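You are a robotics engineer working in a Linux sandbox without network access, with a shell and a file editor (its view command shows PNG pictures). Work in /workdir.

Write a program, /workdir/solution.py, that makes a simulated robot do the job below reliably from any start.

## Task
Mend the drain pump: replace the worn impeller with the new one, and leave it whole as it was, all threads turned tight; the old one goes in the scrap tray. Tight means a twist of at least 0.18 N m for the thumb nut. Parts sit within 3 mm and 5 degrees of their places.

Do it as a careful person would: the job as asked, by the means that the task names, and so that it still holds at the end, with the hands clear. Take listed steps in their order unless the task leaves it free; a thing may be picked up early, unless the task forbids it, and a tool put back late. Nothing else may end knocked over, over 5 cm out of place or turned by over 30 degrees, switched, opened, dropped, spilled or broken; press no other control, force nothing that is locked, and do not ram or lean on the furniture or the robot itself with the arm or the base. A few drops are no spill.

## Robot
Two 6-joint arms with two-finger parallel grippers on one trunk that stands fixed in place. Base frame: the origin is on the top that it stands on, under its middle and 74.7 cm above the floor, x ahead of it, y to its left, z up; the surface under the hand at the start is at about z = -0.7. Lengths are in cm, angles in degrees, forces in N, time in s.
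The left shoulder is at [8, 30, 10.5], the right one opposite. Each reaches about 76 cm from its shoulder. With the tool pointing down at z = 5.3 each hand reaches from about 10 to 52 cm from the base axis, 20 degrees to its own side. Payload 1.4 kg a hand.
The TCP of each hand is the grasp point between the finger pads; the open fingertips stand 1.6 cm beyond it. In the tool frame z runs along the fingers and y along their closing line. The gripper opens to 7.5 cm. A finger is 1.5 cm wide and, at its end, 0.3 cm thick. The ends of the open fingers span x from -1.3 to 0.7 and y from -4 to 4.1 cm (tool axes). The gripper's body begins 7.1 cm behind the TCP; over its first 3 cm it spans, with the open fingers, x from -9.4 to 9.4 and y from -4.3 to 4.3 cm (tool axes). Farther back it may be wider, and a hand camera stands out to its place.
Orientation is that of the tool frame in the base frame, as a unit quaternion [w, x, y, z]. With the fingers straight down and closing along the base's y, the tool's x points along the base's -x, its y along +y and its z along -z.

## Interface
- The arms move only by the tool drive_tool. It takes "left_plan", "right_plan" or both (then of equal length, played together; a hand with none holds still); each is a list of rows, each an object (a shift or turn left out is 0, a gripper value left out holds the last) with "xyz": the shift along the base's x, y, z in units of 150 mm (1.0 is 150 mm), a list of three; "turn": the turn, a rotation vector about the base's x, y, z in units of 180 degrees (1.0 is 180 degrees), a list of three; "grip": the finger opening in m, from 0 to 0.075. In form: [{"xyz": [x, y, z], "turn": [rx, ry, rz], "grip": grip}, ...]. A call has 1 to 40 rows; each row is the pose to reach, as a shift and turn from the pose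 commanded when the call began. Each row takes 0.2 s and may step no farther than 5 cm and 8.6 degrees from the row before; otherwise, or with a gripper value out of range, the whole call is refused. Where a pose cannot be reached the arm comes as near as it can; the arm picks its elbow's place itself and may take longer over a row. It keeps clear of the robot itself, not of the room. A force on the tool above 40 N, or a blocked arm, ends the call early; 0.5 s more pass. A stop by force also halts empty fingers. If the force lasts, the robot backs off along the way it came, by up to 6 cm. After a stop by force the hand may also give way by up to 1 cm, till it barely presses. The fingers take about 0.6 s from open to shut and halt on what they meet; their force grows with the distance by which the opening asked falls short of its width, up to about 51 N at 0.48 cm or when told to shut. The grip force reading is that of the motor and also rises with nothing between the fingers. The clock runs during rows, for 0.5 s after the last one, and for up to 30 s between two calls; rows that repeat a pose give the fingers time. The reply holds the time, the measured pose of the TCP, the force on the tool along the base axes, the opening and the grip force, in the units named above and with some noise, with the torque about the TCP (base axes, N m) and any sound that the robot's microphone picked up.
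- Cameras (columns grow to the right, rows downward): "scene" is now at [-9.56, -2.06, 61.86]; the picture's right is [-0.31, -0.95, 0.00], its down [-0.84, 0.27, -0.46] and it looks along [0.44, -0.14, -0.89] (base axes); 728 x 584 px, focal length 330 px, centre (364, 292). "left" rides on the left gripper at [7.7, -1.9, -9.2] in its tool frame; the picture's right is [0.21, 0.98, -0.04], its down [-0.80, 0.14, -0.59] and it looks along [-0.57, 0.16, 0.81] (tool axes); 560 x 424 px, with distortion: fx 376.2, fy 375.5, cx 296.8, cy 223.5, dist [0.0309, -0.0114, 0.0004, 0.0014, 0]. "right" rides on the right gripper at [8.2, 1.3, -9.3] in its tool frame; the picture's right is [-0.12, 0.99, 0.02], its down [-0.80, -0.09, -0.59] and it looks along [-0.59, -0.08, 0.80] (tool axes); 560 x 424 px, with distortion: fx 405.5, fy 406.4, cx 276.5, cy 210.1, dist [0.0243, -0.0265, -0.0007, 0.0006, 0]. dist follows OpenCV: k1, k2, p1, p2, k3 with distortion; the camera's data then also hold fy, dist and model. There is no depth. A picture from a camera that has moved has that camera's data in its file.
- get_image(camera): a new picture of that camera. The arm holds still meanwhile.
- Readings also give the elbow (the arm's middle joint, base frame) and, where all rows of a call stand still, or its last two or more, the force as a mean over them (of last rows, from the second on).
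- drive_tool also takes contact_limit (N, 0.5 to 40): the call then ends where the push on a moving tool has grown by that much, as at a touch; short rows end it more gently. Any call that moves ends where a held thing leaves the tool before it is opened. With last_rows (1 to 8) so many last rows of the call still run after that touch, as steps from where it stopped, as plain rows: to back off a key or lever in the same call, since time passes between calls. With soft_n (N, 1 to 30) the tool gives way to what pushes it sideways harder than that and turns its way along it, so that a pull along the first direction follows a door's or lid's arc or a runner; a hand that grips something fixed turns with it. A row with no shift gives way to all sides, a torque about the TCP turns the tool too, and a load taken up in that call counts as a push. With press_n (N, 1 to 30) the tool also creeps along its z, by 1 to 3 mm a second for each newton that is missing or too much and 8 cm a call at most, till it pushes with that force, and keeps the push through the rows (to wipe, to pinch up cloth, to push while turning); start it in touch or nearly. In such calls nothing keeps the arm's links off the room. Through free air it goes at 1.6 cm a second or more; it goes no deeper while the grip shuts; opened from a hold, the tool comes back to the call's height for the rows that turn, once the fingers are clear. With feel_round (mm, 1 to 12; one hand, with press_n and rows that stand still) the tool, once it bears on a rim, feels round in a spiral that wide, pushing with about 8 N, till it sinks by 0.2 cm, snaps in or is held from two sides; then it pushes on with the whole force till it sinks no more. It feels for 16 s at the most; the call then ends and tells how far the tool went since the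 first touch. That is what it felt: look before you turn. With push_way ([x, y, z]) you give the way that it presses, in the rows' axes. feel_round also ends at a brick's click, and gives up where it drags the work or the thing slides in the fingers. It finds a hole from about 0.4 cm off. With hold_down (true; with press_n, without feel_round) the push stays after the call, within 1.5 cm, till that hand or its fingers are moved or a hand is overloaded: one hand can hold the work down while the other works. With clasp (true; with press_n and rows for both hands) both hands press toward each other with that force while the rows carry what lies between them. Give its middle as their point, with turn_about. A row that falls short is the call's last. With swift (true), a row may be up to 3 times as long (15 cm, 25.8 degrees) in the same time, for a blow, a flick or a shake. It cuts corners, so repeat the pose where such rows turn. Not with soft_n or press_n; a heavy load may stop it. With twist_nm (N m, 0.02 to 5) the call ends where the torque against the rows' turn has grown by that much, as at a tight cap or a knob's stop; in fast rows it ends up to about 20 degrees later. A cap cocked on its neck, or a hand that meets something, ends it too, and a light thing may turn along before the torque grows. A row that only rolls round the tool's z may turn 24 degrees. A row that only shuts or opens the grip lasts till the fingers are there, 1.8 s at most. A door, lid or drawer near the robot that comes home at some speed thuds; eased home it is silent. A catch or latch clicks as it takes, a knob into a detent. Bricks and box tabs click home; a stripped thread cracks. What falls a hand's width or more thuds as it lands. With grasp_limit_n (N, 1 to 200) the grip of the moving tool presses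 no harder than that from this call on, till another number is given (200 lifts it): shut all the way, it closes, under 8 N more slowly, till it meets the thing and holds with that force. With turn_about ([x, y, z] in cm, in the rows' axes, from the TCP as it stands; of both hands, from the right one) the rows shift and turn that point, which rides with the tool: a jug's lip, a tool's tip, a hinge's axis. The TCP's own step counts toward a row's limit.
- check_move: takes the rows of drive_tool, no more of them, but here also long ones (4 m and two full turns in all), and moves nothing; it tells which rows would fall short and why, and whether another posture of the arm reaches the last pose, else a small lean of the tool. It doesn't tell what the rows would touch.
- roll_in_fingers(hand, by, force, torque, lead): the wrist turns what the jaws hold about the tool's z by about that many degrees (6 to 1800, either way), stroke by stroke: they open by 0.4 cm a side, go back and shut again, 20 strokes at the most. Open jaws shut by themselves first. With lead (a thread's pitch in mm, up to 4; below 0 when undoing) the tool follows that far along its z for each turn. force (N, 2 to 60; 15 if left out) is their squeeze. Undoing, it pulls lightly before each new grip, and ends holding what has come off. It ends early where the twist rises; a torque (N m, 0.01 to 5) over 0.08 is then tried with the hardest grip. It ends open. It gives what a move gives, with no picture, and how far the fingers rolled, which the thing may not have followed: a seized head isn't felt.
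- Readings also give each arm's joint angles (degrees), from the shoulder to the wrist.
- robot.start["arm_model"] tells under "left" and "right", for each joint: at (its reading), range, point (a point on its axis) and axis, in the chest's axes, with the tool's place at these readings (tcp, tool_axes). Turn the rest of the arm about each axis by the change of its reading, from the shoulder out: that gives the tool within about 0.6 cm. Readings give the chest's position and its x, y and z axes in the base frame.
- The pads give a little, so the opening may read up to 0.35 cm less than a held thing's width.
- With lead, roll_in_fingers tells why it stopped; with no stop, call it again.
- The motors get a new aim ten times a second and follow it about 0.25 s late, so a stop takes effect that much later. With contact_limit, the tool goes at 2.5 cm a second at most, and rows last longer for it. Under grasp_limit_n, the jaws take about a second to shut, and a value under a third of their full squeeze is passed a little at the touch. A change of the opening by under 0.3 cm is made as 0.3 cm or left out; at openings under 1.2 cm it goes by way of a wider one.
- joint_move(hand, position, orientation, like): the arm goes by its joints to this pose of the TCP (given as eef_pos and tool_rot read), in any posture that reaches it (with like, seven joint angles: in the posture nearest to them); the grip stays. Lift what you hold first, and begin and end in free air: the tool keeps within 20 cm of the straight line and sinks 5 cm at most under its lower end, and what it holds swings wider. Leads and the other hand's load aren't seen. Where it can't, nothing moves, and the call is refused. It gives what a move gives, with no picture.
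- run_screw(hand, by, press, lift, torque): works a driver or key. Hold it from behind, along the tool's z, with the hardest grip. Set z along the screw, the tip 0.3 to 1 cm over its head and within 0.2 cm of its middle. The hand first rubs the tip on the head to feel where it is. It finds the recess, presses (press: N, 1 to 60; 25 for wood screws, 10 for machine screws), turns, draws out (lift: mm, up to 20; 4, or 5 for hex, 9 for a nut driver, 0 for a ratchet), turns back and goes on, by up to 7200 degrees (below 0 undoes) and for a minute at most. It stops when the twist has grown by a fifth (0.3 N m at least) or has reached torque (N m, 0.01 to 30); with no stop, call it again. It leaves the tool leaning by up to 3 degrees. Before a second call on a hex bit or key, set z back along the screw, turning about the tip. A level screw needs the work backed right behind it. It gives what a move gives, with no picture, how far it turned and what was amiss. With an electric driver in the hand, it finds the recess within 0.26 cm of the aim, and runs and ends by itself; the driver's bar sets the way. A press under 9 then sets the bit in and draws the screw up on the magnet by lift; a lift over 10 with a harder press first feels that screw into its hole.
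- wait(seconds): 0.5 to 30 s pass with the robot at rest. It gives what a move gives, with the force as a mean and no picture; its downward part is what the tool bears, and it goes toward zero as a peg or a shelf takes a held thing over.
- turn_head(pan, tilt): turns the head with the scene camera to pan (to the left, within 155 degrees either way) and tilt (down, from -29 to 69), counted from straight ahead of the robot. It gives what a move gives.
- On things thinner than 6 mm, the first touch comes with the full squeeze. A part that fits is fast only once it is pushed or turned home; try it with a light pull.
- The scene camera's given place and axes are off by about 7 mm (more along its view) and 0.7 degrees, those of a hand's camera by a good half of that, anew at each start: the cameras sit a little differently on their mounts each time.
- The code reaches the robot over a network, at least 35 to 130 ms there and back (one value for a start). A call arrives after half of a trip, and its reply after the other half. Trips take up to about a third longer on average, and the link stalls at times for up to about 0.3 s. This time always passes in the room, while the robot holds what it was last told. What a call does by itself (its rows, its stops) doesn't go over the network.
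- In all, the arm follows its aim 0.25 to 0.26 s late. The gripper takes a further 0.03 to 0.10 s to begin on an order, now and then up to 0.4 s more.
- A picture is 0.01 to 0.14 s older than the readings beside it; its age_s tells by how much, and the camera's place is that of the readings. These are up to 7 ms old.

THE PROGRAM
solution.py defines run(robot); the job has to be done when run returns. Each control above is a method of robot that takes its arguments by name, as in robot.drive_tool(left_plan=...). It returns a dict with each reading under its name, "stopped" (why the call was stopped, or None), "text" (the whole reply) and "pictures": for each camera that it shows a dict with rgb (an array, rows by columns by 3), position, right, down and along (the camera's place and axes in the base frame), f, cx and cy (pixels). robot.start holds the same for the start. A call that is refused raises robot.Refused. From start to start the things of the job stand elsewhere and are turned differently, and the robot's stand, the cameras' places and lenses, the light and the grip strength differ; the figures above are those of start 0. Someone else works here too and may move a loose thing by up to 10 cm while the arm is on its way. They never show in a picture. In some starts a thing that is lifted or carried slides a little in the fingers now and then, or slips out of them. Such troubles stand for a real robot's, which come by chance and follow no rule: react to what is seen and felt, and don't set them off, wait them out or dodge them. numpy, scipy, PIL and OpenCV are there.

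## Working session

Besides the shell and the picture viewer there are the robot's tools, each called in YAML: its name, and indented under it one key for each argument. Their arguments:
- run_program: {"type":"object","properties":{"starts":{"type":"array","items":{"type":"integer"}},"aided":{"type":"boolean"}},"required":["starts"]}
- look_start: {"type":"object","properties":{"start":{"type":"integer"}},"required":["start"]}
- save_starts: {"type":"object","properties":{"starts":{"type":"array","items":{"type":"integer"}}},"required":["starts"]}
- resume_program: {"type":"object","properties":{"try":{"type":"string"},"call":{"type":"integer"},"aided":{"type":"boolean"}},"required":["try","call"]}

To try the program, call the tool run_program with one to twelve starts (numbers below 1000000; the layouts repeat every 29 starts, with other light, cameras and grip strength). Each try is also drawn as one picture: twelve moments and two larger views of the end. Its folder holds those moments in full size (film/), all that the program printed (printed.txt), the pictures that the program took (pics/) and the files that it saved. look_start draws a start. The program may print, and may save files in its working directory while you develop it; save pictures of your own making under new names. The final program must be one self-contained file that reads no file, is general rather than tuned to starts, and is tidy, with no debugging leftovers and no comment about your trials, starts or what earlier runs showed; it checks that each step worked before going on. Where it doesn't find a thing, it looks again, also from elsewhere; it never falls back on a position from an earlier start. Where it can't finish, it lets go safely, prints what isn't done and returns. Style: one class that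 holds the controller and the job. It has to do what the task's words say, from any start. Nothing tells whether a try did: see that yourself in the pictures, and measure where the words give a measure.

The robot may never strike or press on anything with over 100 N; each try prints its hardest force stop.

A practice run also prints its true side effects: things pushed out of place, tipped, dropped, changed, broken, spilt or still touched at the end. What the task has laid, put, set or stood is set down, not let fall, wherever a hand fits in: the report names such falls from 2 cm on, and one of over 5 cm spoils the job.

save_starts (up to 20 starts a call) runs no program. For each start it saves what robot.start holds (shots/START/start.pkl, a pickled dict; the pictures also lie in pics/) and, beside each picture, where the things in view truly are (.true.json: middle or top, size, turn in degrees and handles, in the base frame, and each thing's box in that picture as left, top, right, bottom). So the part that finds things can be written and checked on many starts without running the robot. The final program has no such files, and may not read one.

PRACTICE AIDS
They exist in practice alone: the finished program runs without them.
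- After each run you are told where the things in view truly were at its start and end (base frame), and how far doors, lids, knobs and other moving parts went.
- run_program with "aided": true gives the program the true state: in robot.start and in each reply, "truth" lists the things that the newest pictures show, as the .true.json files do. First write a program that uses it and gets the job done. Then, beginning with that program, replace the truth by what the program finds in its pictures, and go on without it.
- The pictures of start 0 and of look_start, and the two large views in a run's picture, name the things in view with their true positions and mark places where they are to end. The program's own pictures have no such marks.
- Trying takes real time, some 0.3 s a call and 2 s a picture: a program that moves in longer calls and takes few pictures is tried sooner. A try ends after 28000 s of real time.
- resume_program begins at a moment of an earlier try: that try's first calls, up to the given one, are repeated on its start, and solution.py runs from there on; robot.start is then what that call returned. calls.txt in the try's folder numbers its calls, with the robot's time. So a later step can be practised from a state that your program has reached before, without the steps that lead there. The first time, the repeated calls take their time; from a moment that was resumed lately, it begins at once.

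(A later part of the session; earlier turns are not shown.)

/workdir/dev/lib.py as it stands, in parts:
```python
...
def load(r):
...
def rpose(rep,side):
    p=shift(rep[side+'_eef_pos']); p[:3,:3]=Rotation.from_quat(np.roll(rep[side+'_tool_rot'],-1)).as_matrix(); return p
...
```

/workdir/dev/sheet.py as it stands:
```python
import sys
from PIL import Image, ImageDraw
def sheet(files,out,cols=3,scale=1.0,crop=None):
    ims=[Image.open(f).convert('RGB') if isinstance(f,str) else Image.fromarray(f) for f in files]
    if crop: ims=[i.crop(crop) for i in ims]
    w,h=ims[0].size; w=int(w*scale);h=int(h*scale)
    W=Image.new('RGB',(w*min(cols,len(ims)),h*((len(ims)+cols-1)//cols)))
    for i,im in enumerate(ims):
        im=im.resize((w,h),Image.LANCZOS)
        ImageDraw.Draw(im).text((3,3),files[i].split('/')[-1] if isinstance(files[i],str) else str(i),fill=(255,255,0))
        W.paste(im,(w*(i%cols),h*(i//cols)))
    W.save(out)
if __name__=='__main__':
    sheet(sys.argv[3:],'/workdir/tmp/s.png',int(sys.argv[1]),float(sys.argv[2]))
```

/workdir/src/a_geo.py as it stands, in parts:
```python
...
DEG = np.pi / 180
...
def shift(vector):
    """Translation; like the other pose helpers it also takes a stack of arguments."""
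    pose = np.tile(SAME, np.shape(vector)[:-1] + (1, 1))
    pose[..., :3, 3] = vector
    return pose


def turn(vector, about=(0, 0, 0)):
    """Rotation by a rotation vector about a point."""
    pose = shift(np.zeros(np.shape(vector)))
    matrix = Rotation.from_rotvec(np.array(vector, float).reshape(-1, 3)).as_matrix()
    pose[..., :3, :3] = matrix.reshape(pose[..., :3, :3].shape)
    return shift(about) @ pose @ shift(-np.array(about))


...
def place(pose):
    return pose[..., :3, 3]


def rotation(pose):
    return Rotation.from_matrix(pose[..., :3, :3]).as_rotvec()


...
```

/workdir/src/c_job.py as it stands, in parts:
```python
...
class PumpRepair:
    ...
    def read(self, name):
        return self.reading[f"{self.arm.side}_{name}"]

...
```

```bash
cd /workdir && cat build.sh dev/hooks.py dev/ed.py dev/lib.py dev/log.sh && cat tmp/b3.py && cat dev/plan.py && ls runs | tail -15 && nproc && free -g
```

```text
#!/bin/bash
cd /workdir
if [ "$1" = final ]; then cat src/*.py | grep -v '#D$' > solution.py; else cat src/*.py dev/hooks.py $1 > solution.py; fi
python -m py_compile solution.py && wc -l solution.py


# ---- dev hooks
import pickle as _pk, time as _time, os as _os, traceback as _tb
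np.set_printoptions(precision=2,suppress=True,linewidth=250)
_LOG=open('out.txt','w',buffering=1); _N=[0]; _REC=[]; _TR=[]; _TRUTH=[[]]
def _f(a): return f'{a:.2f}' if isinstance(a,(float,np.floating)) else str(a)
def _note(self,*a): print(f"[{_N[0]} t{self.reading['time_s']}]",*map(_f,a),file=_LOG)
def _cmp(name,pose,solids):
    pts=np.vstack([corners(s) for s in solids]); c=carry(pose,[(pts.min(0)+pts.max(0))/2])[0]
    T=[t for t in _TRUTH[0] if name in t['name'] and 'centre' in t]
    if not T: return f'at {c}'
    t=min(T,key=lambda t:norm(c-t['centre']))
    return f"at {c} err {c-t['centre']} yaw {np.arctan2(pose[1,0],pose[0,0])/DEG:.1f}/{t['yaw']} tilt {tilt(pose)/DEG:.1f}/{t['tilt']}"
def _trace(self,view,things,motion,others,match,n):
    t=things[0]; p=motion@t.pose
    _TR.append(dict(call=view.call,cam=view.camera,pose=view.pose,match=match,scale=self.scale,things=[(x.name,motion@x.pose) for x in things],others=[(x.name,x.pose) for x in others],tool=self.tool(),gap=self.read('finger_gap')))
    if t.name=='pump': _note(self,'   fit pump',view.camera,match,n,'d',carry(p,[6*Z])[0]-carry(t.pose,[6*Z])[0],rotation(motion)/DEG)
    else: _note(self,'   fit',t.name,view.camera,match,n,'d',place(p)-place(t.pose),rotation(motion)/DEG,_cmp(t.name,p,t.solids))
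_call=PumpRepair.call
def _c(self,control,**k):
    _N[0]+=1; r=_call(self,control,**k)
    if r.get('truth'): _TRUTH[0]=r['truth']
    _REC.append((control,k,{a:({c:{x:y for x,y in p.items() if x!='rgb'} for c,p in b.items()} if a=='pictures' else b) for a,b in r.items()}))
    ex=[l for l in r['text'].split('\n') if not l.startswith(('left_','right_','chest','head ','time_s','right joints','left joints','stops so far'))] if control!='get_image' else []
    if ex: _note(self,'  !!',control,ex)
    return r
_mv=make_view
def make_view(p,pose): v=_mv(p,pose); v.call=_N[0]; return v
PumpRepair.note=_note; PumpRepair.trace=_trace; PumpRepair.call=_c
def run(robot):
    _TRUTH[0]=robot.start.get('truth',[]); job=PumpRepair(robot)
    try: job.run()
    except Exception: _tb.print_exc(file=_LOG); print('CRASH',_tb.format_exc()[-120:])
    finally:
        for t in (job.bar,job.tray,job.new,job.leaflet): _note(job,'end',t.name,None if t.pose is None else _cmp(t.name,t.pose,t.solids))
        _note(job,'cpu',_time.process_time())
        for a in job.arms: a.view=None
        _pk.dump(dict(rec=_REC,tr=_TR,arms=job.arms,pump=job.pump.pose,scale=job.scale,bare=job.bare,truth=robot.start.get('truth')),open('log.pkl','wb'))
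class Ed:
    def __init__(s,f): s.f='/workdir/src/'+f; s.c=open(s.f).read()
    def rep(s,a,b,n=1):
        assert s.c.count(a)>=1,a
        assert n==0 or s.c.count(a)==n,(s.c.count(a),a)
        s.c=s.c.replace(a,b)
    def cut(s,a,b,new):
        i=s.c.index(a); j=s.c.index(b,i+1) if b else len(s.c); s.c=s.c[:i]+new+s.c[j:]
    def fn(s,name,new):
        import re
        m=re.search(r'^( *)def '+name+r'\(',s.c,re.M); ind=m.group(1)
        e=re.compile(r'^ {0,%d}[^ \n]'%len(ind),re.M).search(s.c,s.c.index('\n',m.end()))
        j=e.start() if e else len(s.c); tail=s.c[m.start():j]; tail=tail[len(tail.rstrip('\n')):]
        s.c=s.c[:m.start()]+(new.strip('\n')+tail if new else '')+s.c[j:]
    def save(s): open(s.f,'w').write(s.c)
G,V,J=Ed('a_geo.py'),Ed('b_vis.py'),Ed('c_job.py')
def save(): G.save();V.save();J.save()
import sys,json,glob,pickle,time
sys.path.insert(0,'/workdir/dev')
from sheet import sheet
exec(''.join(open(f).read() for f in sorted(glob.glob('/workdir/src/*.py'))))
np.set_printoptions(precision=2,suppress=True,linewidth=200)
def shot(s):
    d=pickle.load(open(f'/workdir/shots/{s}/start.pkl','rb')); T=json.load(open(glob.glob(f'/workdir/shots/{s}/pics/*scene.true.json')[0]))
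    T=T if isinstance(T,list) else T['things']
    return d,{t['name']:t for t in T}
def yawof(p): return np.arctan2(p[1,0],p[0,0])/DEG
def overlay(view,things,others=(),k=2,col=(0,255,0),im=None,gamma=.8):
    if im is None: im=cv2.resize((255*(view.image/255)**gamma).astype(np.uint8),None,fx=k,fy=k,interpolation=cv2.INTER_CUBIC)
    for u in project(view,visible_edges(view,things,others)[:,:3]): cv2.circle(im,tuple(np.round((u+.5)*k-.5).astype(int).tolist()),1 if k>1 else 0,col,-1)
    return im
class Fake:
    class Refused(Exception): pass
    def __init__(s,d): s.start=d
    def get_image(s,camera): return {'pictures':s.start['pictures']}
PumpRepair.note=PumpRepair.trace=lambda *a:None
def job(s):
    d,T=shot(s); return PumpRepair(Fake(d)),T
def load(r):
    L=pickle.load(open(f'/workdir/runs/{r}/log.pkl','rb')); last=None; tr=L['truth']; L['read']={}; L['tru']={}
    files=[f for f in sorted(glob.glob(f'/workdir/runs/{r}/pics/*.png'),key=lambda f:int(f.split('/')[-1].split('_')[0])) if '/000_' not in f]; L['file']={}
    for n,(c,k,rep) in enumerate(L['rec'],1):
        if 'left_eef_pos' in rep: last=rep
        if rep.get('truth'): tr=rep['truth']
        if c=='get_image' and files: L['file'][n]=files.pop(0)
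        L['read'][n]=last; L['tru'][n]=tr
    return L
def rpose(rep,side):
    p=shift(rep[side+'_eef_pos']); p[:3,:3]=Rotation.from_quat(np.roll(rep[side+'_tool_rot'],-1)).as_matrix(); return p
def centre(name,scale):
    p=np.vstack([corners(s) for s in sized(name,scale)]); return (p.min(0)+p.max(0))/2
def tview(L,t):
    p=dict(L['rec'][t['call']-1][2]['pictures'][t['cam']]); p['rgb']=cv2.imread(L['file'][t['call']])[...,::-1]
    v=make_view(p,t['pose']); v.camera=t['cam']
    if t['cam']!='scene': v.mask=PumpRepair.finger_mask(None,v,t['tool'],t['gap'])
    mk=lambda l:[Record(name=n,pose=p,solids=sized(n,1 if n in('scrap tray','base plate') else t['scale'])) for n,p in l]
    return v,mk(t['things']),mk(t['others'])

def true_scale(L):
    S={}
    for n in L['tru']:
        for t in L['tru'][n]: S.setdefault(t['name'],t.get('size'))
    a=np.array([S['clamp bar'][0],S['pump housing'][1]]); b=np.array([13,9.89])
    return (((a-.05)/b).max()+((a+.05)/b).min())/2
#!/bin/bash
# compact log view
grep -v -e '] fingers ' -e 'overview' -e ' seek ' -e '  fit ' -e 'travel [0-9]* 0.00' -e '^  ' /workdir/runs/$1/out.txt | sed -e 's/  */ /g; s/\[ /[/g; s/ \]/]/g; s/\([ [-]\)0\./\1./g; s/ t[0-9.]*\]/]/; s/ at \[[^]]*\]//; s/ \(left\|right\) / /' | cut -c1-${2:-170}
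exec(open('dev/lib.py').read())
def crop(L,t,half=70,k=4,ov=True):
    v,th,ot=tview(L,t); im=overlay(v,th,ot,k=k) if ov else cv2.resize((255*(v.image/255)**.8).astype(np.uint8),None,fx=k,fy=k,interpolation=cv2.INTER_CUBIC)
    c=project(v,carry(th[0].pose,[centre(th[0].name,t['scale'])]))[0]
    im=cv2.copyMakeBorder(im,half*k,half*k,half*k,half*k,0); x,y=np.clip(c*k,0,np.array(im.shape[1::-1])-2*half*k).astype(int)
    im=im[y:y+2*half*k,x:x+2*half*k].copy(); cv2.putText(im,f"{t['call']} {t['match']:.2f}",(5,20),0,.6,(255,255,0),2); return im
if __name__=='__main__':
    L=load('019_start16'); ims=[]
    for c in (211,215,218,224,231):
        t=[t for t in L['tr'] if t['call']==c and t['things'][0][0]=='shaft clip'][0]; ims.append(crop(L,t,60))
    L=load('019_start10')
    t=[t for t in L['tr'] if t['call']==233 and t['things'][0][0]=='shaft clip'][0]; ims.append(crop(L,t,60))
    cv2.imwrite('tmp/s.png',np.vstack([np.hstack(ims[:3]),np.hstack(ims[3:])])[...,::-1])
# offline planning test: perfect arm, truth in place of vision
exec(open('/workdir/dev/lib.py').read())
import traceback
_cmp=lambda *a:''
ARM_ERRORS[0]=0
class Sim(Fake):
    def __init__(s,d): s.start=d; s.r={k:v for k,v in d.items() if k!='pictures'}; s.least={}; s.rows=0; s.turn=0
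    def drive_tool(s,**k):
        side='left' if 'left_plan' in k else 'right'; p0=rpose(s.r,side); P=[p0]; j=s.job
        for row in k[side+'_plan']:
            P.append(shift(np.array(row['xyz'])*15)@turn(np.array(row['turn'])*np.pi,place(p0))@p0)
            f=3 if k.get('swift') else 1
            if norm(place(P[-1])-place(P[-2]))>5*f or norm(rotation(P[-1]@inv(P[-2])))>8.6*DEG*f: raise s.Refused('row step')
            if 'grip' in row: s.r[side+'_finger_gap']=row['grip']*100 or s.width
        s.rows+=len(P)+1.5
        for t in [j.leaflet,j.trunk,j.walls,j.obstacles()[-1]]:
            n=getattr(t,'name','idle')[:4]; s.least[n]=round(float(min(s.least.get(n,9),clearance(np.concatenate([carry_balls(np.array(P),hand_balls(s.r[side+'_finger_gap'])),arm_balls(link_poses(side,joint_angles(side,np.array(P))))[:,6:]],1),[t]).min()+t.margin)),1)
        s.r[side+'_finger_force']=50; s.r[side+'_eef_pos']=place(P[-1]).copy(); s.r[side+'_tool_rot']=np.roll(Rotation.from_matrix(P[-1][:3,:3]).as_quat(),1)
        s.turn=s.turn+1 if 'twist_nm' in k else s.turn
        return dict(s.r,text='heard: snap',stopped='the torque grew' if 'twist_nm' in k and s.turn%9==0 else None)
class Job(PumpRepair):
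    def note(s,*a):
        if a[0]=='travel' and (a[2]<0 or a[1]>40) : s.out.append('T%d/%.1f'%a[1:3])
        if a[0]=='stroke': s.out.append('S%d'%a[1])
        if a[0]=='spot': s.out.append('%s(%.1f r%d)'%(a[1].split()[-1][:3],a[4],a[5]))
        if a[0].startswith('==='): s.step=a[1:]
    def tp(s,n):
        t=s.T[n]; return shift((*t['centre'][:2],s.z))@spin(Z,t['yaw']*DEG)
    def fit_fingers(s,view):
        if not hasattr(s.arm,'view'): s.arm.view=view
    def overview(s):
        if not hasattr(s,'ov'): s.ov=PumpRepair.overview(s)
        return s.ov
    def look(s):
        if s.held: s.held.pose=s.tool()@s.held.hold
        return Record(pose=s.tool()@s.arm.mount,camera=s.arm.side)
    def fit(s,*a,**k): return SAME,.8
    def find_pump(s,v):
        s.z=s.T['new impeller']['foot_top_z'][0]; s.set_scale(s.T['clamp bar']['size'][0]/13); s.set_pump(up(PLATE)@s.tp('clamp bar')); return True
    def seek(s,v,t):
        t.pose=s.tp(t.name)
        if s.moved and t is (s.new if s.moved>0 else s.tray):
            rng=np.random.default_rng(abs(s.moved)*100+s.no)
            for i in range(99):
                p=shift(10*carry(spin(Z,rng.uniform(0,7)),[X])[0])@t.pose
                if clearance(carry_balls(p[None],part_balls(t)),s.obstacles(t))[0]>1.5 and s.inside_rim([place(p)])>5: t.pose=p; s.out.append(str(place(p)[:2].round())); break
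        return True
    def map_table(s,v):
        s.strangers=[Record(solids=[drum(r,(0,6))],pose=s.tp(n),margin=0) for n,r in (('trim sleeve',3.5),('dust filter',4.5)) if n in s.T]
        p=s.on_table(s.cells).reshape(-1,3)
        s.bare=~hidden(p,place(v.pose),[s.leaflet,s.pump,s.tray,s.new,s.trunk,s.feet,*s.strangers]).reshape(s.bare.shape)
    def close_on(s,p,*a): s.robot.width=p.width*s.scale; PumpRepair.close_on(s,p,*a)
    def touch_down(s,*a): pass
    def shows(s,*a): return 1
    def tighten(s,*a): return True
if __name__=='__main__':
    moved=int(sys.argv[1])
    for n in map(int,sys.argv[2:]) if sys.argv[2:] else range(29):
        d,T=shot(n); r=Sim(d); j=r.job=Job(r); j.T,j.out,j.step,j.moved,j.no=T,[],'',moved,n; t0=time.time()
        try: j.run()
        except RuntimeError as e: j.out.append(f'FAIL {j.step} {e} @{[f.name for f in traceback.extract_tb(e.__traceback__)][2:]}')
        print(n,j.main.side[0],'%ds'%(r.rows*.2),'cpu%d'%(time.time()-t0),' '.join(f'{k}{v}' for k,v in r.least.items() if v<2),'|',*j.out,flush=True)
021_start3
021_start8
021_start9
022_start1
022_start13
022_start17
022_start18
022_start2
022_start28
022_start4
022_start5
022_start6
022_start7
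022_start8
022_start9
2
               total        used        free      shared  buff/cache   available
Mem:               3           0           3           0           0           3
Swap:              0           0           0
```

```bash
cd /workdir && bash dev/log.sh 022_start8 170 | head -70; sed -n 30,75p runs/022_start8/calls.txt | cut -c1-220
```

```text
[4] solve [-.05 .67 .06 -2.02 .98 -.76] [-.38 -.04 .03] [.03 -1.49] 1.04 rms [.08 .13]
[6] solve [-.33 .95 .06 -2.67 1.06 .01] [-.65 -.13 .04] [-.1 -1.5] 1.04 rms [.22 .67]
[8] solve [-.38 .98 .07 -2.71 1.12 .18] [-.66 -.13 .04] [-.11 -1.44] 1.04 rms [.31 .51]
[10] solve [-.31 .83 .01 -2.64 1.03 -.08] [-.65 -.12 .04] [-.1 -1.25] 1.04 rms [1.09 .98]
[12] solve [-.26 .86 -.07 -2.59 1.02 -.25] [-.63 -.12 .04] [-.14 -1.28] 1.04 rms [1.09 .87]
[14] solve [-.24 .9 -.1 -2.55 .99 -.25] [-.61 -.12 .04] [-.15 -1.29] 1.04 rms [1.02 .91]
[15] !! drive_tool ["right hand out of reach, approached as far as the arm can: row 22 (row 22: the arm would meet the robot's body; short by 2.8 cm and 6.0 degrees)"]
[16] solve [-.21 .83 -.17 -2.5 .94 -.37] [-.61 -.12 .03] [-.12 -1.25] 1.04 rms [1. .99]
[19] inspect scrap tray [18.5 -14.5 -.64]
[22] found scrap tray err [.3 .09 .25] yaw 76.9/-103.0 tilt .0/0
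[22] === STEP thumb nut lay_down
[26] stroke 252
[29] MISHAP the fingers didn't close on the thumb nut ['take', 'unscrew', 'close_on'] [18.6 -19.34 13.43]
[35] stroke 252
[38] MISHAP the fingers didn't close on the thumb nut ['take', 'unscrew', 'close_on'] [18.76 -19.43 12.85]
[44] stroke 252
[71] !! drive_tool ['stopped in row 7 (right hand): the held thing the tool; the commanded pose is now the measured one']
[71] MISHAP stopped in row 7 (right hand): the held thing the tool; the commanded pose is now the measured one ['take', 'unscrew', 'swing', 'drive'] [16.52 -19.58 13.09]
[78] stroke 252
[109] pull 6.89 .72
[112] hold thumb nut .58 .78 [-.09 -.01 2.22] [-5.25 -.19] err [.08 .27 .22] yaw 158.1/160.0 tilt 11.6/9
[113] spot thumb nut 1500 [18. 2.] 3.49 34.18
[115] hold thumb nut .91 .91 [-.09 . 2.22] [-5.47 -.69] err [.24 .31 .31] yaw 39.6/42.0 tilt .9/3
[117] down thumb nut [18.18 2.02 -.53] -.64
[120] follow thumb nut .83 [.13 -.06 -.04] err [.32 .36 .3] yaw 39.9/41.0 tilt .1/0
[120] === STEP thumb nut lay_down
[125] stroke 244
[159] pull 7.33 .62
[162] hold thumb nut .73 .77 [-.02 .01 2.16] [-2.73 -.6] err [.24 .08 .25] yaw 174.0/101.0 tilt 2.2/1
[163] spot thumb nut 1500 [3. -11.5] 2.46 18.75
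[165] hold thumb nut .86 .89 [-. .03 2.16] [-3.39 -1.28] err [.23 .18 .33] yaw 19.2/-53.0 tilt 1.1/3
[167] down thumb nut [2.97 -11.44 -.57] -.64
[170] follow thumb nut .83 [.18 -.13 -.13] err [.36 .13 .16] yaw 19.4/-51.0 tilt .1/0
[170] === STEP clamp bar lay_down
[177] hold clamp bar .84 .86 [-.24 -. 1.94] [-.24 -.14] err [.27 .11 .29] yaw -89.1/-89.0 tilt .4/0
[178] spot clamp bar 374 [7.5 -56.5] 2.86 26.55
[180] hold clamp bar .81 .81 [-.22 .02 1.9] [-.41 -.49] err [.23 -.26 .57] yaw 100.3/100.0 tilt .5/0
[182] down clamp bar [7.54 -56.53 -.41] -.64
[185] follow clamp bar .82 [-.03 .14 .14] err [.32 -.19 .61] yaw 100.3/100.0 tilt .1/0
[185] === STEP housing lay_down
[192] hold housing .80 .80 [-.25 -.02 5.7] [.57 .17] err [.24 .13 .26] yaw -89.0/-89.0 tilt .7/1
[193] spot housing 177 [3. -11.5] 2.10 18.75
[195] hold housing .81 .81 [-.26 -.02 5.71] [.63 .22] err [.24 .25 .3] yaw -79.9/-80.0 tilt .5/0
[198] down housing [2.95 -11.49 -.61] -.64
[201] follow housing .86 [-.05 -.1 -.03] err [.23 .13 .22] yaw -80.1/-80.0 tilt .3/0
[201] === STEP shaft clip lay_down
[207] !! drive_tool ['heard: pop']
[208] hold shaft clip .96 .97 [-.29 -. 2.04] [-.17 -.2] err [.2 .07 .31] yaw -89.2/-89.0 tilt 1.0/0
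[209] spot shaft clip 1500 [36. -41.5] 3.32 32.13
[211] hold shaft clip .96 .97 [-.3 . 2.04] [.09 -.39] err [.46 -.05 .41] yaw -160.0/-159.0 tilt .7/1
[214] down shaft clip [35.96 -41.46 -.53] -.64
[217] follow shaft clip .84 [-.01 -.01 -.05] err [.45 -.17 .34] yaw -160.2/-159.0 tilt .1/0
[217] === STEP worn impeller scrap
[224] hold worn impeller .78 .78 [-.13 .02 3.38] [-1.07 -.49] err [.22 .11 .24] yaw -89.6/-89.0 tilt 1.4/0
[226] follow scrap tray .63 [.05 -.21 .05] err [.35 -.11 .3] yaw 77.3/-103.0 tilt .1/0
[228] hold worn impeller .73 .76 [-.13 .02 3.38] [-1.01 -.75] err [.31 -.18 .25] yaw 135.9/137.0 tilt .4/1
[230] down worn impeller [25.06 -43.62 -.25] -.64
[233] follow worn impeller .78 [-.08 .07 .09] err [.28 -.15 .38] yaw 142.2/137.0 tilt .2/0
[233] === STEP new impeller mount
[235] follow new impeller .79 [.01 .28 .03] err [.18 .29 .32] yaw -1.2/-6.0 tilt .2/0
[238] follow new impeller .57 [.05 .04 -.04] err [.22 .32 .28] yaw 78.3/-6.0 tilt .2/0
[241] hold new impeller .70 .71 [-.26 -.02 3.34] [.83 -.04] err [.29 .26 .25] yaw 77.9/-6.0 tilt .3/1
[243] hold new impeller .70 .81 [-.04 .02 3.13] [-.06 -.53] err [.25 .07 .27] yaw 91.9/8.0 tilt .8/1
[246] hold new impeller .83 .83 [-.04 .02 3.13] [-.22 -.58] err [.24 .05 .33] yaw 91.2/7.0 tilt .5/0
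[246] line up new impeller [.05 .07 -.12] [.43 .47 .28]
[247] ease new impeller 2.59 .12 [-.04 .06 2.47] [.4, -.3, .1]
[248] ease new impeller 1.79 .12 [-.03 .06 1.68] [-1.0, .7, .5]
[249] ease new impeller .99 .12 [-.02 .04 .93] [-.5, -.3, -.1]
[250] ease new impeller .19 .12 [-.07 .05 .07] [-.4, .3, .2]
[251] ease new impeller -.50 .12 [.02 .11 .] [1.7, 1.7, 7.0]
30 57.1 s drive_tool
31 58.7 s drive_tool
32 62.8 s drive_tool
33 62.9 s get_image
34 64.3 s drive_tool
35 64.4 s get_image
36 66.9 s drive_tool
37 68.1 s drive_tool
38 69.3 s drive_tool
39 70.1 s drive_tool
40 71.7 s drive_tool
41 75.8 s drive_tool
42 75.9 s get_image
43 77.3 s drive_tool
44 77.5 s get_image
45 79.8 s drive_tool
46 80.8 s drive_tool
47 84.3 s drive_tool
48 87.9 s drive_tool
49 89.1 s drive_tool
50 92.5 s drive_tool
51 96.1 s drive_tool
52 97.1 s drive_tool
53 100.5 s drive_tool
54 103.9 s drive_tool
55 104.9 s drive_tool
56 108.3 s drive_tool
57 111.9 s drive_tool
58 112.9 s drive_tool
59 116.4 s drive_tool
60 120.0 s drive_tool
61 121.0 s drive_tool
62 124.4 s drive_tool
63 128.0 s drive_tool
64 129.0 s drive_tool
65 132.4 s drive_tool
66 136.1 s drive_tool
67 137.1 s drive_tool
68 140.4 s drive_tool
69 144.1 s drive_tool
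70 145.1 s drive_tool
71 147.5 s drive_tool
72 148.5 s drive_tool
73 149.5 s drive_tool
74 151.2 s drive_tool
75 151.3 s get_image
```

```bash
cd /workdir && cat > tmp/c1.py <<'E'
exec(open('dev/lib.py').read())
L=load('022_start8')
for n in list(range(23,52))+list(range(66,84)):
    c,k,r=L['rec'][n-1]
    if c=='get_image':
        print(n,'img',[(t['centre'],t['yaw'],t['tilt']) for t in r['truth'] if 'nut' in t['name']]); continue
    p=k['right_plan']; print(n,len(p),p[0].get('grip'),r['right_eef_pos'],r['right_finger_gap'],r['right_finger_force'],r['right_ft_force'],r['right_wrist_torque'],r['right_joint angles'])
print(place(L['pump']),L['scale'])
E
python tmp/c1.py; grep -n "^\[\(2[3-9]\|3[0-9]\|4[0-5]\) " runs/022_start8/out.txt | cut -c1-160
```

```text
23 6 0.040508037630949324 [18.49, -20.44, 16.73] 4.1 0.0 [-0.5, 0.1, -1.2] [-0.01, 0.0, 0.01] [31.7, -15.7, 0.0, 108.4, 86.3, 85.1, 1.9]
24 img [([18.2, -9.4, 9.8], -6.0, 0), ([18.3, -20.1, 9.8], 32.0, 0)]
25 4 None [18.75, -20.46, 13.37] 4.1 0.1 [0.1, 0.0, 0.9] [0.0, 0.02, -0.02] [32.5, -15.6, 0.0, 116.1, 79.1, 86.4, 2.1]
26 img [([18.2, -9.4, 9.8], -6.0, 0), ([18.3, -20.1, 9.8], 32.0, 0)]
27 8 0.03550803763094932 [18.82, -20.01, 12.95] 3.5 0.0 [2.1, -0.3, 1.6] [0.0, 0.03, 0.05] [27.6, -28.8, 0.0, 124.4, 84.9, 93.5, 116.5]
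28 1 0.0 [18.72, -20.0, 12.93] 0.0 42.8 [0.5, -0.3, 0.6] [0.02, 0.02, 0.04] [27.9, -28.9, 0.0, 124.5, 85.0, 93.6, 116.8]
29 1 0.040508037630949324 [18.62, -19.98, 12.92] 4.0 0.0 [-0.5, -0.1, 0.1] [0.04, -0.03, 0.05] [28.2, -28.9, 0.0, 124.5, 85.2, 93.6, 116.9]
30 1 0.040508037630949324 [18.62, -19.98, 12.92] 4.0 0.0 [0.4, -0.1, 0.2] [0.04, 0.05, 0.05] [28.2, -28.9, 0.0, 124.5, 85.2, 93.6, 116.9]
31 5 None [18.78, -20.06, 15.68] 4.0 0.1 [-0.3, 0.3, -0.5] [-0.01, 0.0, -0.05] [26.4, -32.8, 0.0, 120.6, 87.4, 92.6, 115.7]
32 17 0.040508037630949324 [18.61, -20.66, 15.83] 4.0 0.1 [0.2, -0.1, -1.8] [-0.03, -0.02, -0.06] [32.4, -14.9, 0.0, 110.0, 85.1, 86.8, 2.6]
33 img [([18.2, -9.4, 9.8], -6.0, 0), ([18.3, -20.1, 9.8], 32.0, 0)]
34 4 None [18.68, -20.52, 12.69] 4.0 0.1 [-0.6, 0.2, 1.6] [-0.01, 0.01, -0.02] [33.5, -14.9, 0.0, 117.2, 78.2, 87.6, 2.5]
35 img [([18.2, -9.4, 9.8], -6.0, 0), ([18.3, -20.1, 9.8], 32.0, 0)]
36 8 0.03550803763094932 [18.77, -20.02, 12.34] 3.5 0.0 [1.9, 0.2, 0.9] [0.04, -0.01, 0.04] [26.5, -28.6, 0.0, 125.8, 83.8, 92.5, 115.1]
37 1 0.0 [18.79, -20.02, 12.33] 0.0 43.4 [0.0, -0.1, 0.7] [0.02, -0.02, 0.04] [26.8, -28.6, 0.0, 125.8, 83.7, 92.8, 115.5]
38 1 0.040508037630949324 [18.77, -20.07, 12.31] 4.0 0.0 [-0.4, 1.1, -0.9] [0.01, -0.01, 0.02] [26.7, -28.5, 0.0, 125.8, 83.8, 92.8, 115.3]
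39 1 0.040508037630949324 [18.77, -20.07, 12.31] 4.0 0.0 [-1.1, 0.3, -0.3] [0.01, 0.0, -0.01] [26.7, -28.5, 0.0, 125.8, 83.8, 92.8, 115.3]
40 5 None [18.64, -20.16, 15.2] 4.0 0.1 [-0.3, 0.9, -1.8] [0.02, -0.09, -0.04] [24.9, -32.7, 0.0, 121.7, 87.0, 91.4, 114.2]
41 17 0.040508037630949324 [18.55, -20.75, 15.15] 4.0 0.1 [-1.3, -1.6, -1.7] [-0.01, 0.02, -0.02] [33.4, -14.7, 0.0, 111.5, 84.1, 88.0, 3.0]
42 img [([18.2, -9.4, 9.8], -6.0, 0), ([18.3, -20.1, 9.8], 32.0, 0)]
43 4 None [18.71, -20.51, 12.27] 4.0 0.0 [1.3, -0.4, 1.8] [0.0, 0.05, 0.01] [33.9, -14.4, 0.0, 117.9, 77.5, 88.0, 3.0]
44 img [([18.2, -9.4, 9.8], -6.0, 0), ([18.3, -20.1, 9.8], 32.0, 0)]
45 8 0.03550803763094932 [18.8, -20.08, 11.82] 3.5 0.1 [1.2, -0.3, 0.9] [0.02, -0.02, 0.1] [25.4, -28.1, 0.0, 126.8, 82.9, 91.9, 113.8]
46 1 0.0 [18.44, -20.07, 11.83] 2.44 55.5 [0.2, 0.0, 0.6] [0.04, 0.09, 0.04] [26.0, -28.1, 0.0, 126.8, 83.6, 91.9, 114.3]
47 14 None [19.3, -21.0, 12.09] 2.44 56.1 [1.9, -2.8, -0.4] [0.3, -0.13, 0.01] [49.1, -24.7, 0.0, 124.7, 84.9, 90.0, -109.1]
48 14 0.03550803763094932 [18.8, -20.07, 11.91] 3.53 0.0 [1.7, 0.0, 1.1] [-0.02, 0.02, 0.04] [25.5, -28.1, 0.0, 126.6, 83.0, 92.0, 113.4]
49 1 0.0 [18.45, -20.12, 11.89] 2.44 55.8 [0.0, 0.2, 0.8] [0.01, 0.0, 0.02] [25.7, -28.1, 0.0, 126.6, 83.7, 91.8, 113.8]
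50 14 None [19.28, -20.94, 12.12] 2.44 56.0 [1.3, -3.4, -0.3] [0.48, -0.21, -0.06] [49.3, -24.7, 0.0, 124.6, 85.0, 90.0, -108.9]
51 14 0.03550803763094932 [18.73, -20.06, 12.02] 3.53 0.1 [0.0, -1.2, 0.6] [0.0, -0.01, 0.05] [25.6, -28.0, 0.0, 126.3, 83.4, 92.0, 113.7]
66 14 0.03550803763094932 [18.74, -20.05, 12.35] 3.53 0.2 [1.7, 0.6, 0.5] [0.06, -0.03, 0.06] [25.9, -27.8, 0.0, 125.4, 84.2, 92.1, 113.9]
67 1 0.0 [18.49, -20.07, 12.32] 2.44 55.7 [0.6, 0.3, -0.6] [0.0, 0.28, 0.05] [25.8, -28.2, 0.0, 125.7, 84.5, 91.7, 114.2]
68 14 None [19.36, -20.94, 12.55] 2.44 56.5 [1.6, -1.0, 1.0] [0.01, -0.01, -0.01] [49.2, -24.4, 0.0, 123.5, 86.0, 90.2, -109.5]
69 14 0.03550803763094932 [18.86, -20.04, 12.43] 3.53 0.0 [0.5, 0.2, 1.8] [-0.02, -0.01, 0.05] [25.4, -27.7, 0.0, 125.2, 84.1, 91.9, 113.6]
70 1 0.0 [18.46, -20.11, 12.41] 2.42 55.9 [-0.6, -1.0, 2.4] [0.04, -0.11, 0.0] [25.9, -27.9, 0.0, 125.3, 84.9, 91.9, 114.2]
71 14 None [16.58, -20.24, 12.92] 0.0 40.0 [-0.4, 0.5, 0.5] [0.02, 0.04, 0.02] [29.6, -16.2, 0.0, 118.8, 81.9, 85.4, 26.2]
72 1 0.040508037630949324 [16.64, -20.24, 12.9] 4.0 0.0 [-0.4, 0.3, -0.2] [0.0, 0.01, -0.01] [29.8, -16.2, 0.0, 118.8, 81.8, 85.7, 26.4]
73 2 None [16.92, -20.23, 13.95] 4.0 0.0 [-0.7, 0.9, -0.8] [-0.02, -0.01, -0.03] [28.9, -18.3, 0.0, 117.3, 82.5, 85.3, 25.7]
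74 5 0.040508037630949324 [18.71, -20.87, 13.54] 4.0 0.1 [1.2, -0.1, -0.3] [-0.01, 0.05, -0.06] [34.8, -13.7, 0.0, 114.7, 81.2, 90.2, 3.9]
75 img [([18.2, -9.4, 9.8], -6.0, 0), ([18.3, -20.1, 10.3], 156.0, 0)]
76 3 None [18.86, -20.73, 11.22] 4.0 0.1 [0.5, 0.8, 1.2] [0.01, 0.06, -0.04] [35.0, -13.4, 0.0, 119.7, 75.7, 90.3, 3.9]
77 1 None [18.65, -20.81, 10.97] 4.0 0.1 [0.9, 1.6, 0.4] [-0.05, -0.03, -0.02] [35.0, -13.3, 0.0, 120.3, 75.6, 90.0, 3.5]
78 img [([18.2, -9.4, 9.8], -6.0, 0), ([18.3, -20.1, 10.3], 156.0, 0)]
79 8 0.03550803763094932 [18.86, -20.44, 10.65] 3.5 0.3 [-0.9, -0.2, 0.0] [0.01, -0.04, 0.04] [22.7, -26.8, 0.0, 128.9, 81.0, 90.9, 110.9]
80 1 0.0 [18.45, -20.44, 10.65] 2.45 56.3 [0.2, -0.2, 0.0] [-0.02, -0.1, 0.04] [23.0, -26.7, 0.0, 128.9, 82.0, 90.5, 111.5]
81 14 None [19.0, -20.86, 10.72] 2.45 55.8 [0.6, 1.9, 0.7] [-0.03, 0.07, -0.58] [48.0, -27.0, 0.0, 128.6, 80.8, 87.8, -107.2]
82 14 0.03550803763094932 [18.9, -20.4, 10.72] 3.56 0.3 [1.0, -0.4, 1.6] [0.01, -0.07, 0.0] [22.9, -26.6, 0.0, 128.6, 81.2, 90.9, 111.1]
83 1 0.0 [18.44, -20.44, 10.74] 2.45 56.2 [0.1, -1.9, 2.3] [0.04, -0.04, 0.02] [23.1, -26.6, 0.0, 128.6, 82.3, 90.7, 111.2]
[ 18.51 -14.6    1.16] 1.0411443930999722
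183:[24 t50.2]    fit pump right 0.83 516 d [ 0.12 -0.01 -0.01] [ 0.16 -0.08 -0.17]
184:[26 t51.8]    fit pump right 0.82 570 d [-0.06  0.03  0.02] [0.03 0.06 0.29]
185:[26 t51.8] stroke 252
186:[29 t56.3] MISHAP the fingers didn't close on the thumb nut ['take', 'unscrew', 'close_on'] [ 18.6  -19.34  13.43]
187:[31 t58.7] travel 0 0.00
188:[33 t62.8]    fit pump right 0.83 537 d [ 0.03  0.07 -0.01] [ 0.14 -0.03  0.12]
189:[35 t64.3]    fit pump right 0.82 592 d [ 0.06 -0.07 -0.  ] [ 0.1   0.04 -0.15]
190:[35 t64.3] stroke 252
191:[38 t69.3] MISHAP the fingers didn't close on the thumb nut ['take', 'unscrew', 'close_on'] [ 18.76 -19.43  12.85]
192:[40 t71.7] travel 0 0.00
193:[42 t75.8]    fit pump right 0.83 558 d [ 0.04 -0.01  0.03] [ 0.18 -0.12  0.05]
194:[44 t77.3]    fit pump right 0.81 599 d [ 0.    0.04 -0.05] [-0.11  0.14  0.01]
195:[44 t77.3] stroke 252
```

```bash
cd /workdir && grep -h "short by" runs/0{19,20,21,22}_*/out.txt /dev/null | cut -c1-260 | head -30; grep -l joint_move runs/*/calls.txt; cat > tmp/c2.py <<'E'
exec(open('dev/lib.py').read())
for f in sorted(glob.glob('runs/02[0-2]_*'))+sorted(glob.glob('runs/019_*')):
    try: L=load(f[5:])
    except Exception as e: continue
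    cmd={}; flag=0
    for n,(c,k,r) in enumerate(L['rec'],1):
        if c!='drive_tool': continue
        side='left' if 'left_plan' in k else 'right'; row=k[side+'_plan'][-1]; rp=rpose(r,side)
        if side not in cmd: cmd[side]=rp; continue
        p0=cmd[side]; cmd[side]=shift(np.array(row['xyz'])*15)@turn(np.array(row['turn'])*np.pi,place(p0))@p0
        if 'short by' in r['text']: flag=3; print(f[5:],n,len(k[side+'_plan']),[l for l in r['text'].split('\n') if 'short by' in l][0][58:230])
        if flag: print('     ',n,place(rp)-place(cmd[side]),rotation(rp@inv(cmd[side]))/DEG); flag-=1
        else: cmd[side]=shift(.5*(place(rp)-place(cmd[side])))@turn(.5*rotation(rp@inv(cmd[side])),place(cmd[side]))@cmd[side]
        if r['stopped']: cmd[side]=rp
E
python tmp/c2.py | head -70
```

```text
[236 t371.6]   !! drive_tool ["right hand out of reach, approached as far as the arm can: row 2 (row 2: the arm would meet the robot's body; short by 0.4 cm and 0.0 degrees)"]
[14 t34.4]   !! drive_tool ["left hand out of reach, approached as far as the arm can: row 11 (row 11: the arm would meet the robot's body; short by 0.9 cm and 1.0 degrees)"]
[15 t33.7]   !! drive_tool ["right hand out of reach, approached as far as the arm can: row 13 (row 13: the arm would meet the robot's body; short by 0.8 cm and 8.0 degrees)"]
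[20 t36.7]   !! drive_tool ['right hand out of reach, approached as far as the arm can: row 7 (row 7: joint 4 at its end (1 is at the shoulder); short by 1.2 cm and 1.0 degrees)']
[26 t43.2]   !! drive_tool ['right hand out of reach, approached as far as the arm can: row 8 (row 8: joint 6 at its end (1 is at the shoulder); short by 0.1 cm and 6.0 degrees)']
[185 t322.8]   !! drive_tool ["right hand out of reach, approached as far as the arm can: row 27 (row 27: the arm would meet the robot's body; short by 1.9 cm and 5.0 degrees)", 'stops so far: 1', "stopped in row 27 (right hand): the arm was blocked (arm near 
[233 t378.3]   !! drive_tool ["left hand out of reach, approached as far as the arm can: row 2 (row 2: the arm would meet the robot's body; short by 0.4 cm and 0.0 degrees)"]
[235 t379.9]   !! drive_tool ["left hand out of reach, approached as far as the arm can: row 1 (row 1: the arm would meet the robot's body; short by 0.3 cm and 0.0 degrees)"]
[236 t380.6]   !! drive_tool ["left hand out of reach, approached as far as the arm can: row 1 (row 1: the arm would meet the robot's body; short by 0.4 cm and 0.0 degrees)"]
[237 t381.4]   !! drive_tool ["left hand out of reach, approached as far as the arm can: row 1 (row 1: the arm would meet the robot's body; short by 0.3 cm and 0.0 degrees)"]
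[193 t325.7]   !! drive_tool ['right hand out of reach, approached as far as the arm can: row 11 (row 11: joint 6 at its end (1 is at the shoulder); short by 0.3 cm and 6.0 degrees)']
[194 t326.5]   !! drive_tool ['right hand out of reach, approached as far as the arm can: row 1 (row 1: joint 6 at its end (1 is at the shoulder); short by 0.4 cm and 6.0 degrees)']
[195 t327.2]   !! drive_tool ['right hand out of reach, approached as far as the arm can: row 1 (row 1: joint 6 at its end (1 is at the shoulder); short by 0.4 cm and 6.0 degrees)']
[196 t328.0]   !! drive_tool ['right hand out of reach, approached as far as the arm can: row 1 (row 1: joint 6 at its end (1 is at the shoulder); short by 0.4 cm and 6.0 degrees)']
[197 t328.8]   !! drive_tool ['right hand out of reach, approached as far as the arm can: row 1 (row 1: joint 6 at its end (1 is at the shoulder); short by 0.4 cm and 6.0 degrees)']
[198 t329.5]   !! drive_tool ['right hand out of reach, approached as far as the arm can: row 1 (row 1: joint 6 at its end (1 is at the shoulder); short by 0.4 cm and 6.0 degrees)']
[237 t380.9]   !! drive_tool ["right hand out of reach, approached as far as the arm can: row 1 (row 1: the arm would meet the robot's body; short by 0.3 cm and 0.0 degrees)"]
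[14 t35.0]   !! drive_tool ["left hand out of reach, approached as far as the arm can: row 11 (row 11: the arm would meet the robot's body; short by 0.9 cm and 1.0 degrees)"]
[241 t414.8]   !! drive_tool ["left hand out of reach, approached as far as the arm can: row 2 (row 2: the arm would meet the robot's body; short by 1.0 cm and 0.0 degrees)"]
[242 t415.7]   !! drive_tool ["left hand out of reach, approached as far as the arm can: row 1 (row 1: the arm would meet the robot's body; short by 0.5 cm and 0.0 degrees)"]
[243 t416.5]   !! drive_tool ["left hand out of reach, approached as far as the arm can: row 1 (row 1: the arm would meet the robot's body; short by 0.6 cm and 0.0 degrees)"]
[244 t417.4]   !! drive_tool ["left hand out of reach, approached as far as the arm can: row 1 (row 1: the arm would meet the robot's body; short by 0.5 cm and 0.0 degrees)"]
[245 t418.2]   !! drive_tool ["left hand out of reach, approached as far as the arm can: row 1 (row 1: the arm would meet the robot's body; short by 0.6 cm and 0.0 degrees)"]
[15 t32.6]   !! drive_tool ["right hand out of reach, approached as far as the arm can: row 12 (row 12: the arm would meet the robot's body; short by 0.8 cm and 7.0 degrees)"]
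[16 t47.6]   !! drive_tool ["right hand out of reach, approached as far as the arm can: row 8 (row 8: the arm would meet the robot's body; short by 1.2 cm and 6.0 degrees)"]
[322 t549.6]   !! drive_tool ['right hand out of reach, approached as far as the arm can: row 4 (row 4: joint 6 at its end (1 is at the shoulder); short by 0.1 cm and 5.0 degrees)']
[323 t550.4]   !! drive_tool ['right hand out of reach, approached as far as the arm can: row 1 (row 1: joint 6 at its end (1 is at the shoulder); short by 0.3 cm and 6.0 degrees)']
[324 t551.1]   !! drive_tool ['right hand out of reach, approached as far as the arm can: row 1 (row 1: joint 6 at its end (1 is at the shoulder); short by 0.3 cm and 6.0 degrees)']
[325 t551.9]   !! drive_tool ['right hand out of reach, approached as far as the arm can: row 1 (row 1: joint 6 at its end (1 is at the shoulder); short by 0.3 cm and 6.0 degrees)']
[326 t552.7]   !! drive_tool ['right hand out of reach, approached as far as the arm can: row 1 (row 1: joint 6 at its end (1 is at the shoulder); short by 0.3 cm and 6.0 degrees)']
021_start0 185 28  row 27 (row 27: the arm would meet the robot's body; short by 1.9 cm and 5.0 degrees)
      185 [ 4.1  -1.66  5.59] [ -5.69 -15.87  -1.29]
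      186 [ 0.01 -0.03  0.04] [-0.12 -0.09 -0.17]
      187 [ 0.01 -0.03  0.04] [-0.12 -0.09 -0.17]
021_start24 233 2 row 2 (row 2: the arm would meet the robot's body; short by 0.4 cm and 0.0 degrees)
      233 [-0.03 -0.09  0.25] [-0.06  0.02 -0.11]
      234 [ 0.  -0.2  0.6] [-0.06  0.02 -0.11]
021_start24 235 1 row 1 (row 1: the arm would meet the robot's body; short by 0.3 cm and 0.0 degrees)
      235 [ 0.03 -0.31  0.94] [-0.06  0.02 -0.11]
021_start24 236 1 row 1 (row 1: the arm would meet the robot's body; short by 0.4 cm and 0.0 degrees)
      236 [ 0.06 -0.42  1.29] [-0.06  0.02 -0.11]
021_start24 237 1 row 1 (row 1: the arm would meet the robot's body; short by 0.3 cm and 0.0 degrees)
      237 [ 0.09 -0.53  1.63] [-0.06  0.02 -0.11]
      239 [ 0.1  -0.53  1.6 ] [-0.06  0.02  0.05]
      240 [ 0.05 -0.45  1.12] [ 0.35 -0.    0.05]
021_start28 193 15  row 11 (row 11: joint 6 at its end (1 is at the shoulder); short by 0.3 cm and 6.0 degrees)
      193 [-0.22 -0.16  0.47] [ -1.37   1.03 -29.8 ]
021_start28 194 5  row 1 (row 1: joint 6 at its end (1 is at the shoulder); short by 0.4 cm and 6.0 degrees)
      194 [-0.38 -0.4   2.57] [ -2.85   1.85 -59.65]
021_start28 195 5  row 1 (row 1: joint 6 at its end (1 is at the shoulder); short by 0.4 cm and 6.0 degrees)
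      195 [-0.57 -0.59  4.7 ] [ -3.53   2.72 -89.48]
021_start28 196 5  row 1 (row 1: joint 6 at its end (1 is at the shoulder); short by 0.4 cm and 6.0 degrees)
      196 [-0.76 -0.79  6.82] [  -4.33    3.58 -119.3 ]
021_start28 197 5  row 1 (row 1: joint 6 at its end (1 is at the shoulder); short by 0.4 cm and 6.0 degrees)
      197 [-1.2  -1.01  8.94] [  -4.75    4.4  -148.69]
021_start28 198 5  row 1 (row 1: joint 6 at its end (1 is at the shoulder); short by 0.4 cm and 6.0 degrees)
      198 [-1.68 -1.23 11.04] [  -5.34    5.34 -178.08]
      200 [-1.68 -1.23 11.05] [  -5.34    5.34 -178.08]
      201 [-1.68 -1.23 11.05] [  -5.34    5.34 -178.08]
021_start29 237 1  row 1 (row 1: the arm would meet the robot's body; short by 0.3 cm and 0.0 degrees)
      237 [-0.17  0.08  0.34] [ 0.04 -0.   -0.03]
      238 [-0.28  0.14  0.56] [ 0.04 -0.   -0.03]
      239 [-0.38  0.2   0.78] [ 0.05  0.   -0.03]
021_start3 14 11 row 11 (row 11: the arm would meet the robot's body; short by 0.9 cm and 1.0 degrees)
      14 [ 0.02 -0.18  1.11] [-1.8   0.04  0.08]
      19 [-0.06 -0.3   1.06] [-0.8   0.56  0.54]
      22 [ 0.07 -0.15  0.87] [-0.57 -1.18 -0.11]
021_start3 241 2 row 2 (row 2: the arm would meet the robot's body; short by 1.0 cm and 0.0 degrees)
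      241 [0.04 0.01 1.05] [0.15 0.04 0.05]
021_start3 242 2 row 1 (row 1: the arm would meet the robot's body; short by 0.5 cm and 0.0 degrees)
      242 [0.12 0.03 2.17] [0.15 0.04 0.05]
021_start3 243 2 row 1 (row 1: the arm would meet the robot's body; short by 0.6 cm and 0.0 degrees)
      243 [0.19 0.06 3.29] [0.16 0.03 0.05]
021_start3 244 2 row 1 (row 1: the arm would meet the robot's body; short by 0.5 cm and 0.0 degrees)
      244 [0.27 0.08 4.4 ] [0.16 0.03 0.05]
021_start3 245 2 row 1 (row 1: the arm would meet the robot's body; short by 0.6 cm and 0.0 degrees)
      245 [0.34 0.11 5.52] [0.16 0.03 0.05]
      247 [0.35 0.1  5.44] [-0.    0.03  0.22]
      248 [0.37 0.06 5.  ] [0.24 0.11 0.05]
021_start8 15 16  row 12 (row 12: the arm would meet the robot's body; short by 0.8 cm and 7.0 degrees)
      15 [0.66 1.9  3.8 ] [  2.68   2.52 -22.54]
      20 [0.68 1.83 3.96] [  1.89   5.31 -21.94]
      23 [0.81 1.9  3.78] [ -1.     0.44 -22.52]
021_start9 16 9  row 8 (row 8: the arm would meet the robot's body; short by 1.2 cm and 6.0 degrees)
      16 [1.15 0.74 1.51] [-0.1  -1.2   9.75]
      18 [1.21 0.77 1.18] [-0.57 -1.36  9.69]
      23 [1.24 0.79 1.53] [-0.96 -2.55  9.17]
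021_start9 322 14  row 4 (row 4: joint 6 at its end (1 is at the shoulder); short by 0.1 cm and 5.0 degrees)
      322 [ 0.1  -0.28  1.75] [  0.88   3.19 -64.28]
021_start9 323 11  row 1 (row 1: joint 6 at its end (1 is at the shoulder); short by 0.3 cm and 6.0 degrees)
      323 [ 0.13 -0.64  5.28] [   1.56    6.38 -128.56]
021_start9 324 11  row 1 (row 1: joint 6 at its end (1 is at the shoulder); short by 0.3 cm and 6.0 degrees)
      324 [ 0.13 -0.98  8.79] [ -1.97  -8.35 167.03]
021_start9 325 11  row 1 (row 1: joint 6 at its end (1 is at the shoulder); short by 0.3 cm and 6.0 degrees)
      325 [ 0.09 -1.29 12.24] [ -1.09  -5.47 103.2 ]
021_start9 326 11  row 1 (row 1: joint 6 at its end (1 is at the shoulder); short by 0.3 cm and 6.0 degrees)
      326 [-0.12 -1.61 15.7 ] [-0.62 -2.34 39.72]
021_start9 327 11  row 1 (row 1: joint 6 at its end (1 is at the shoulder); short by 0.3 cm and 6.0 degrees)
      327 [-0.43 -1.9  19.14] [  0.41   0.84 -23.62]
      329 [-0.42 -1.92 19.06] [  0.48   0.99 -23.5 ]grep: runs/020_*/out.txt: No such file or directory
```

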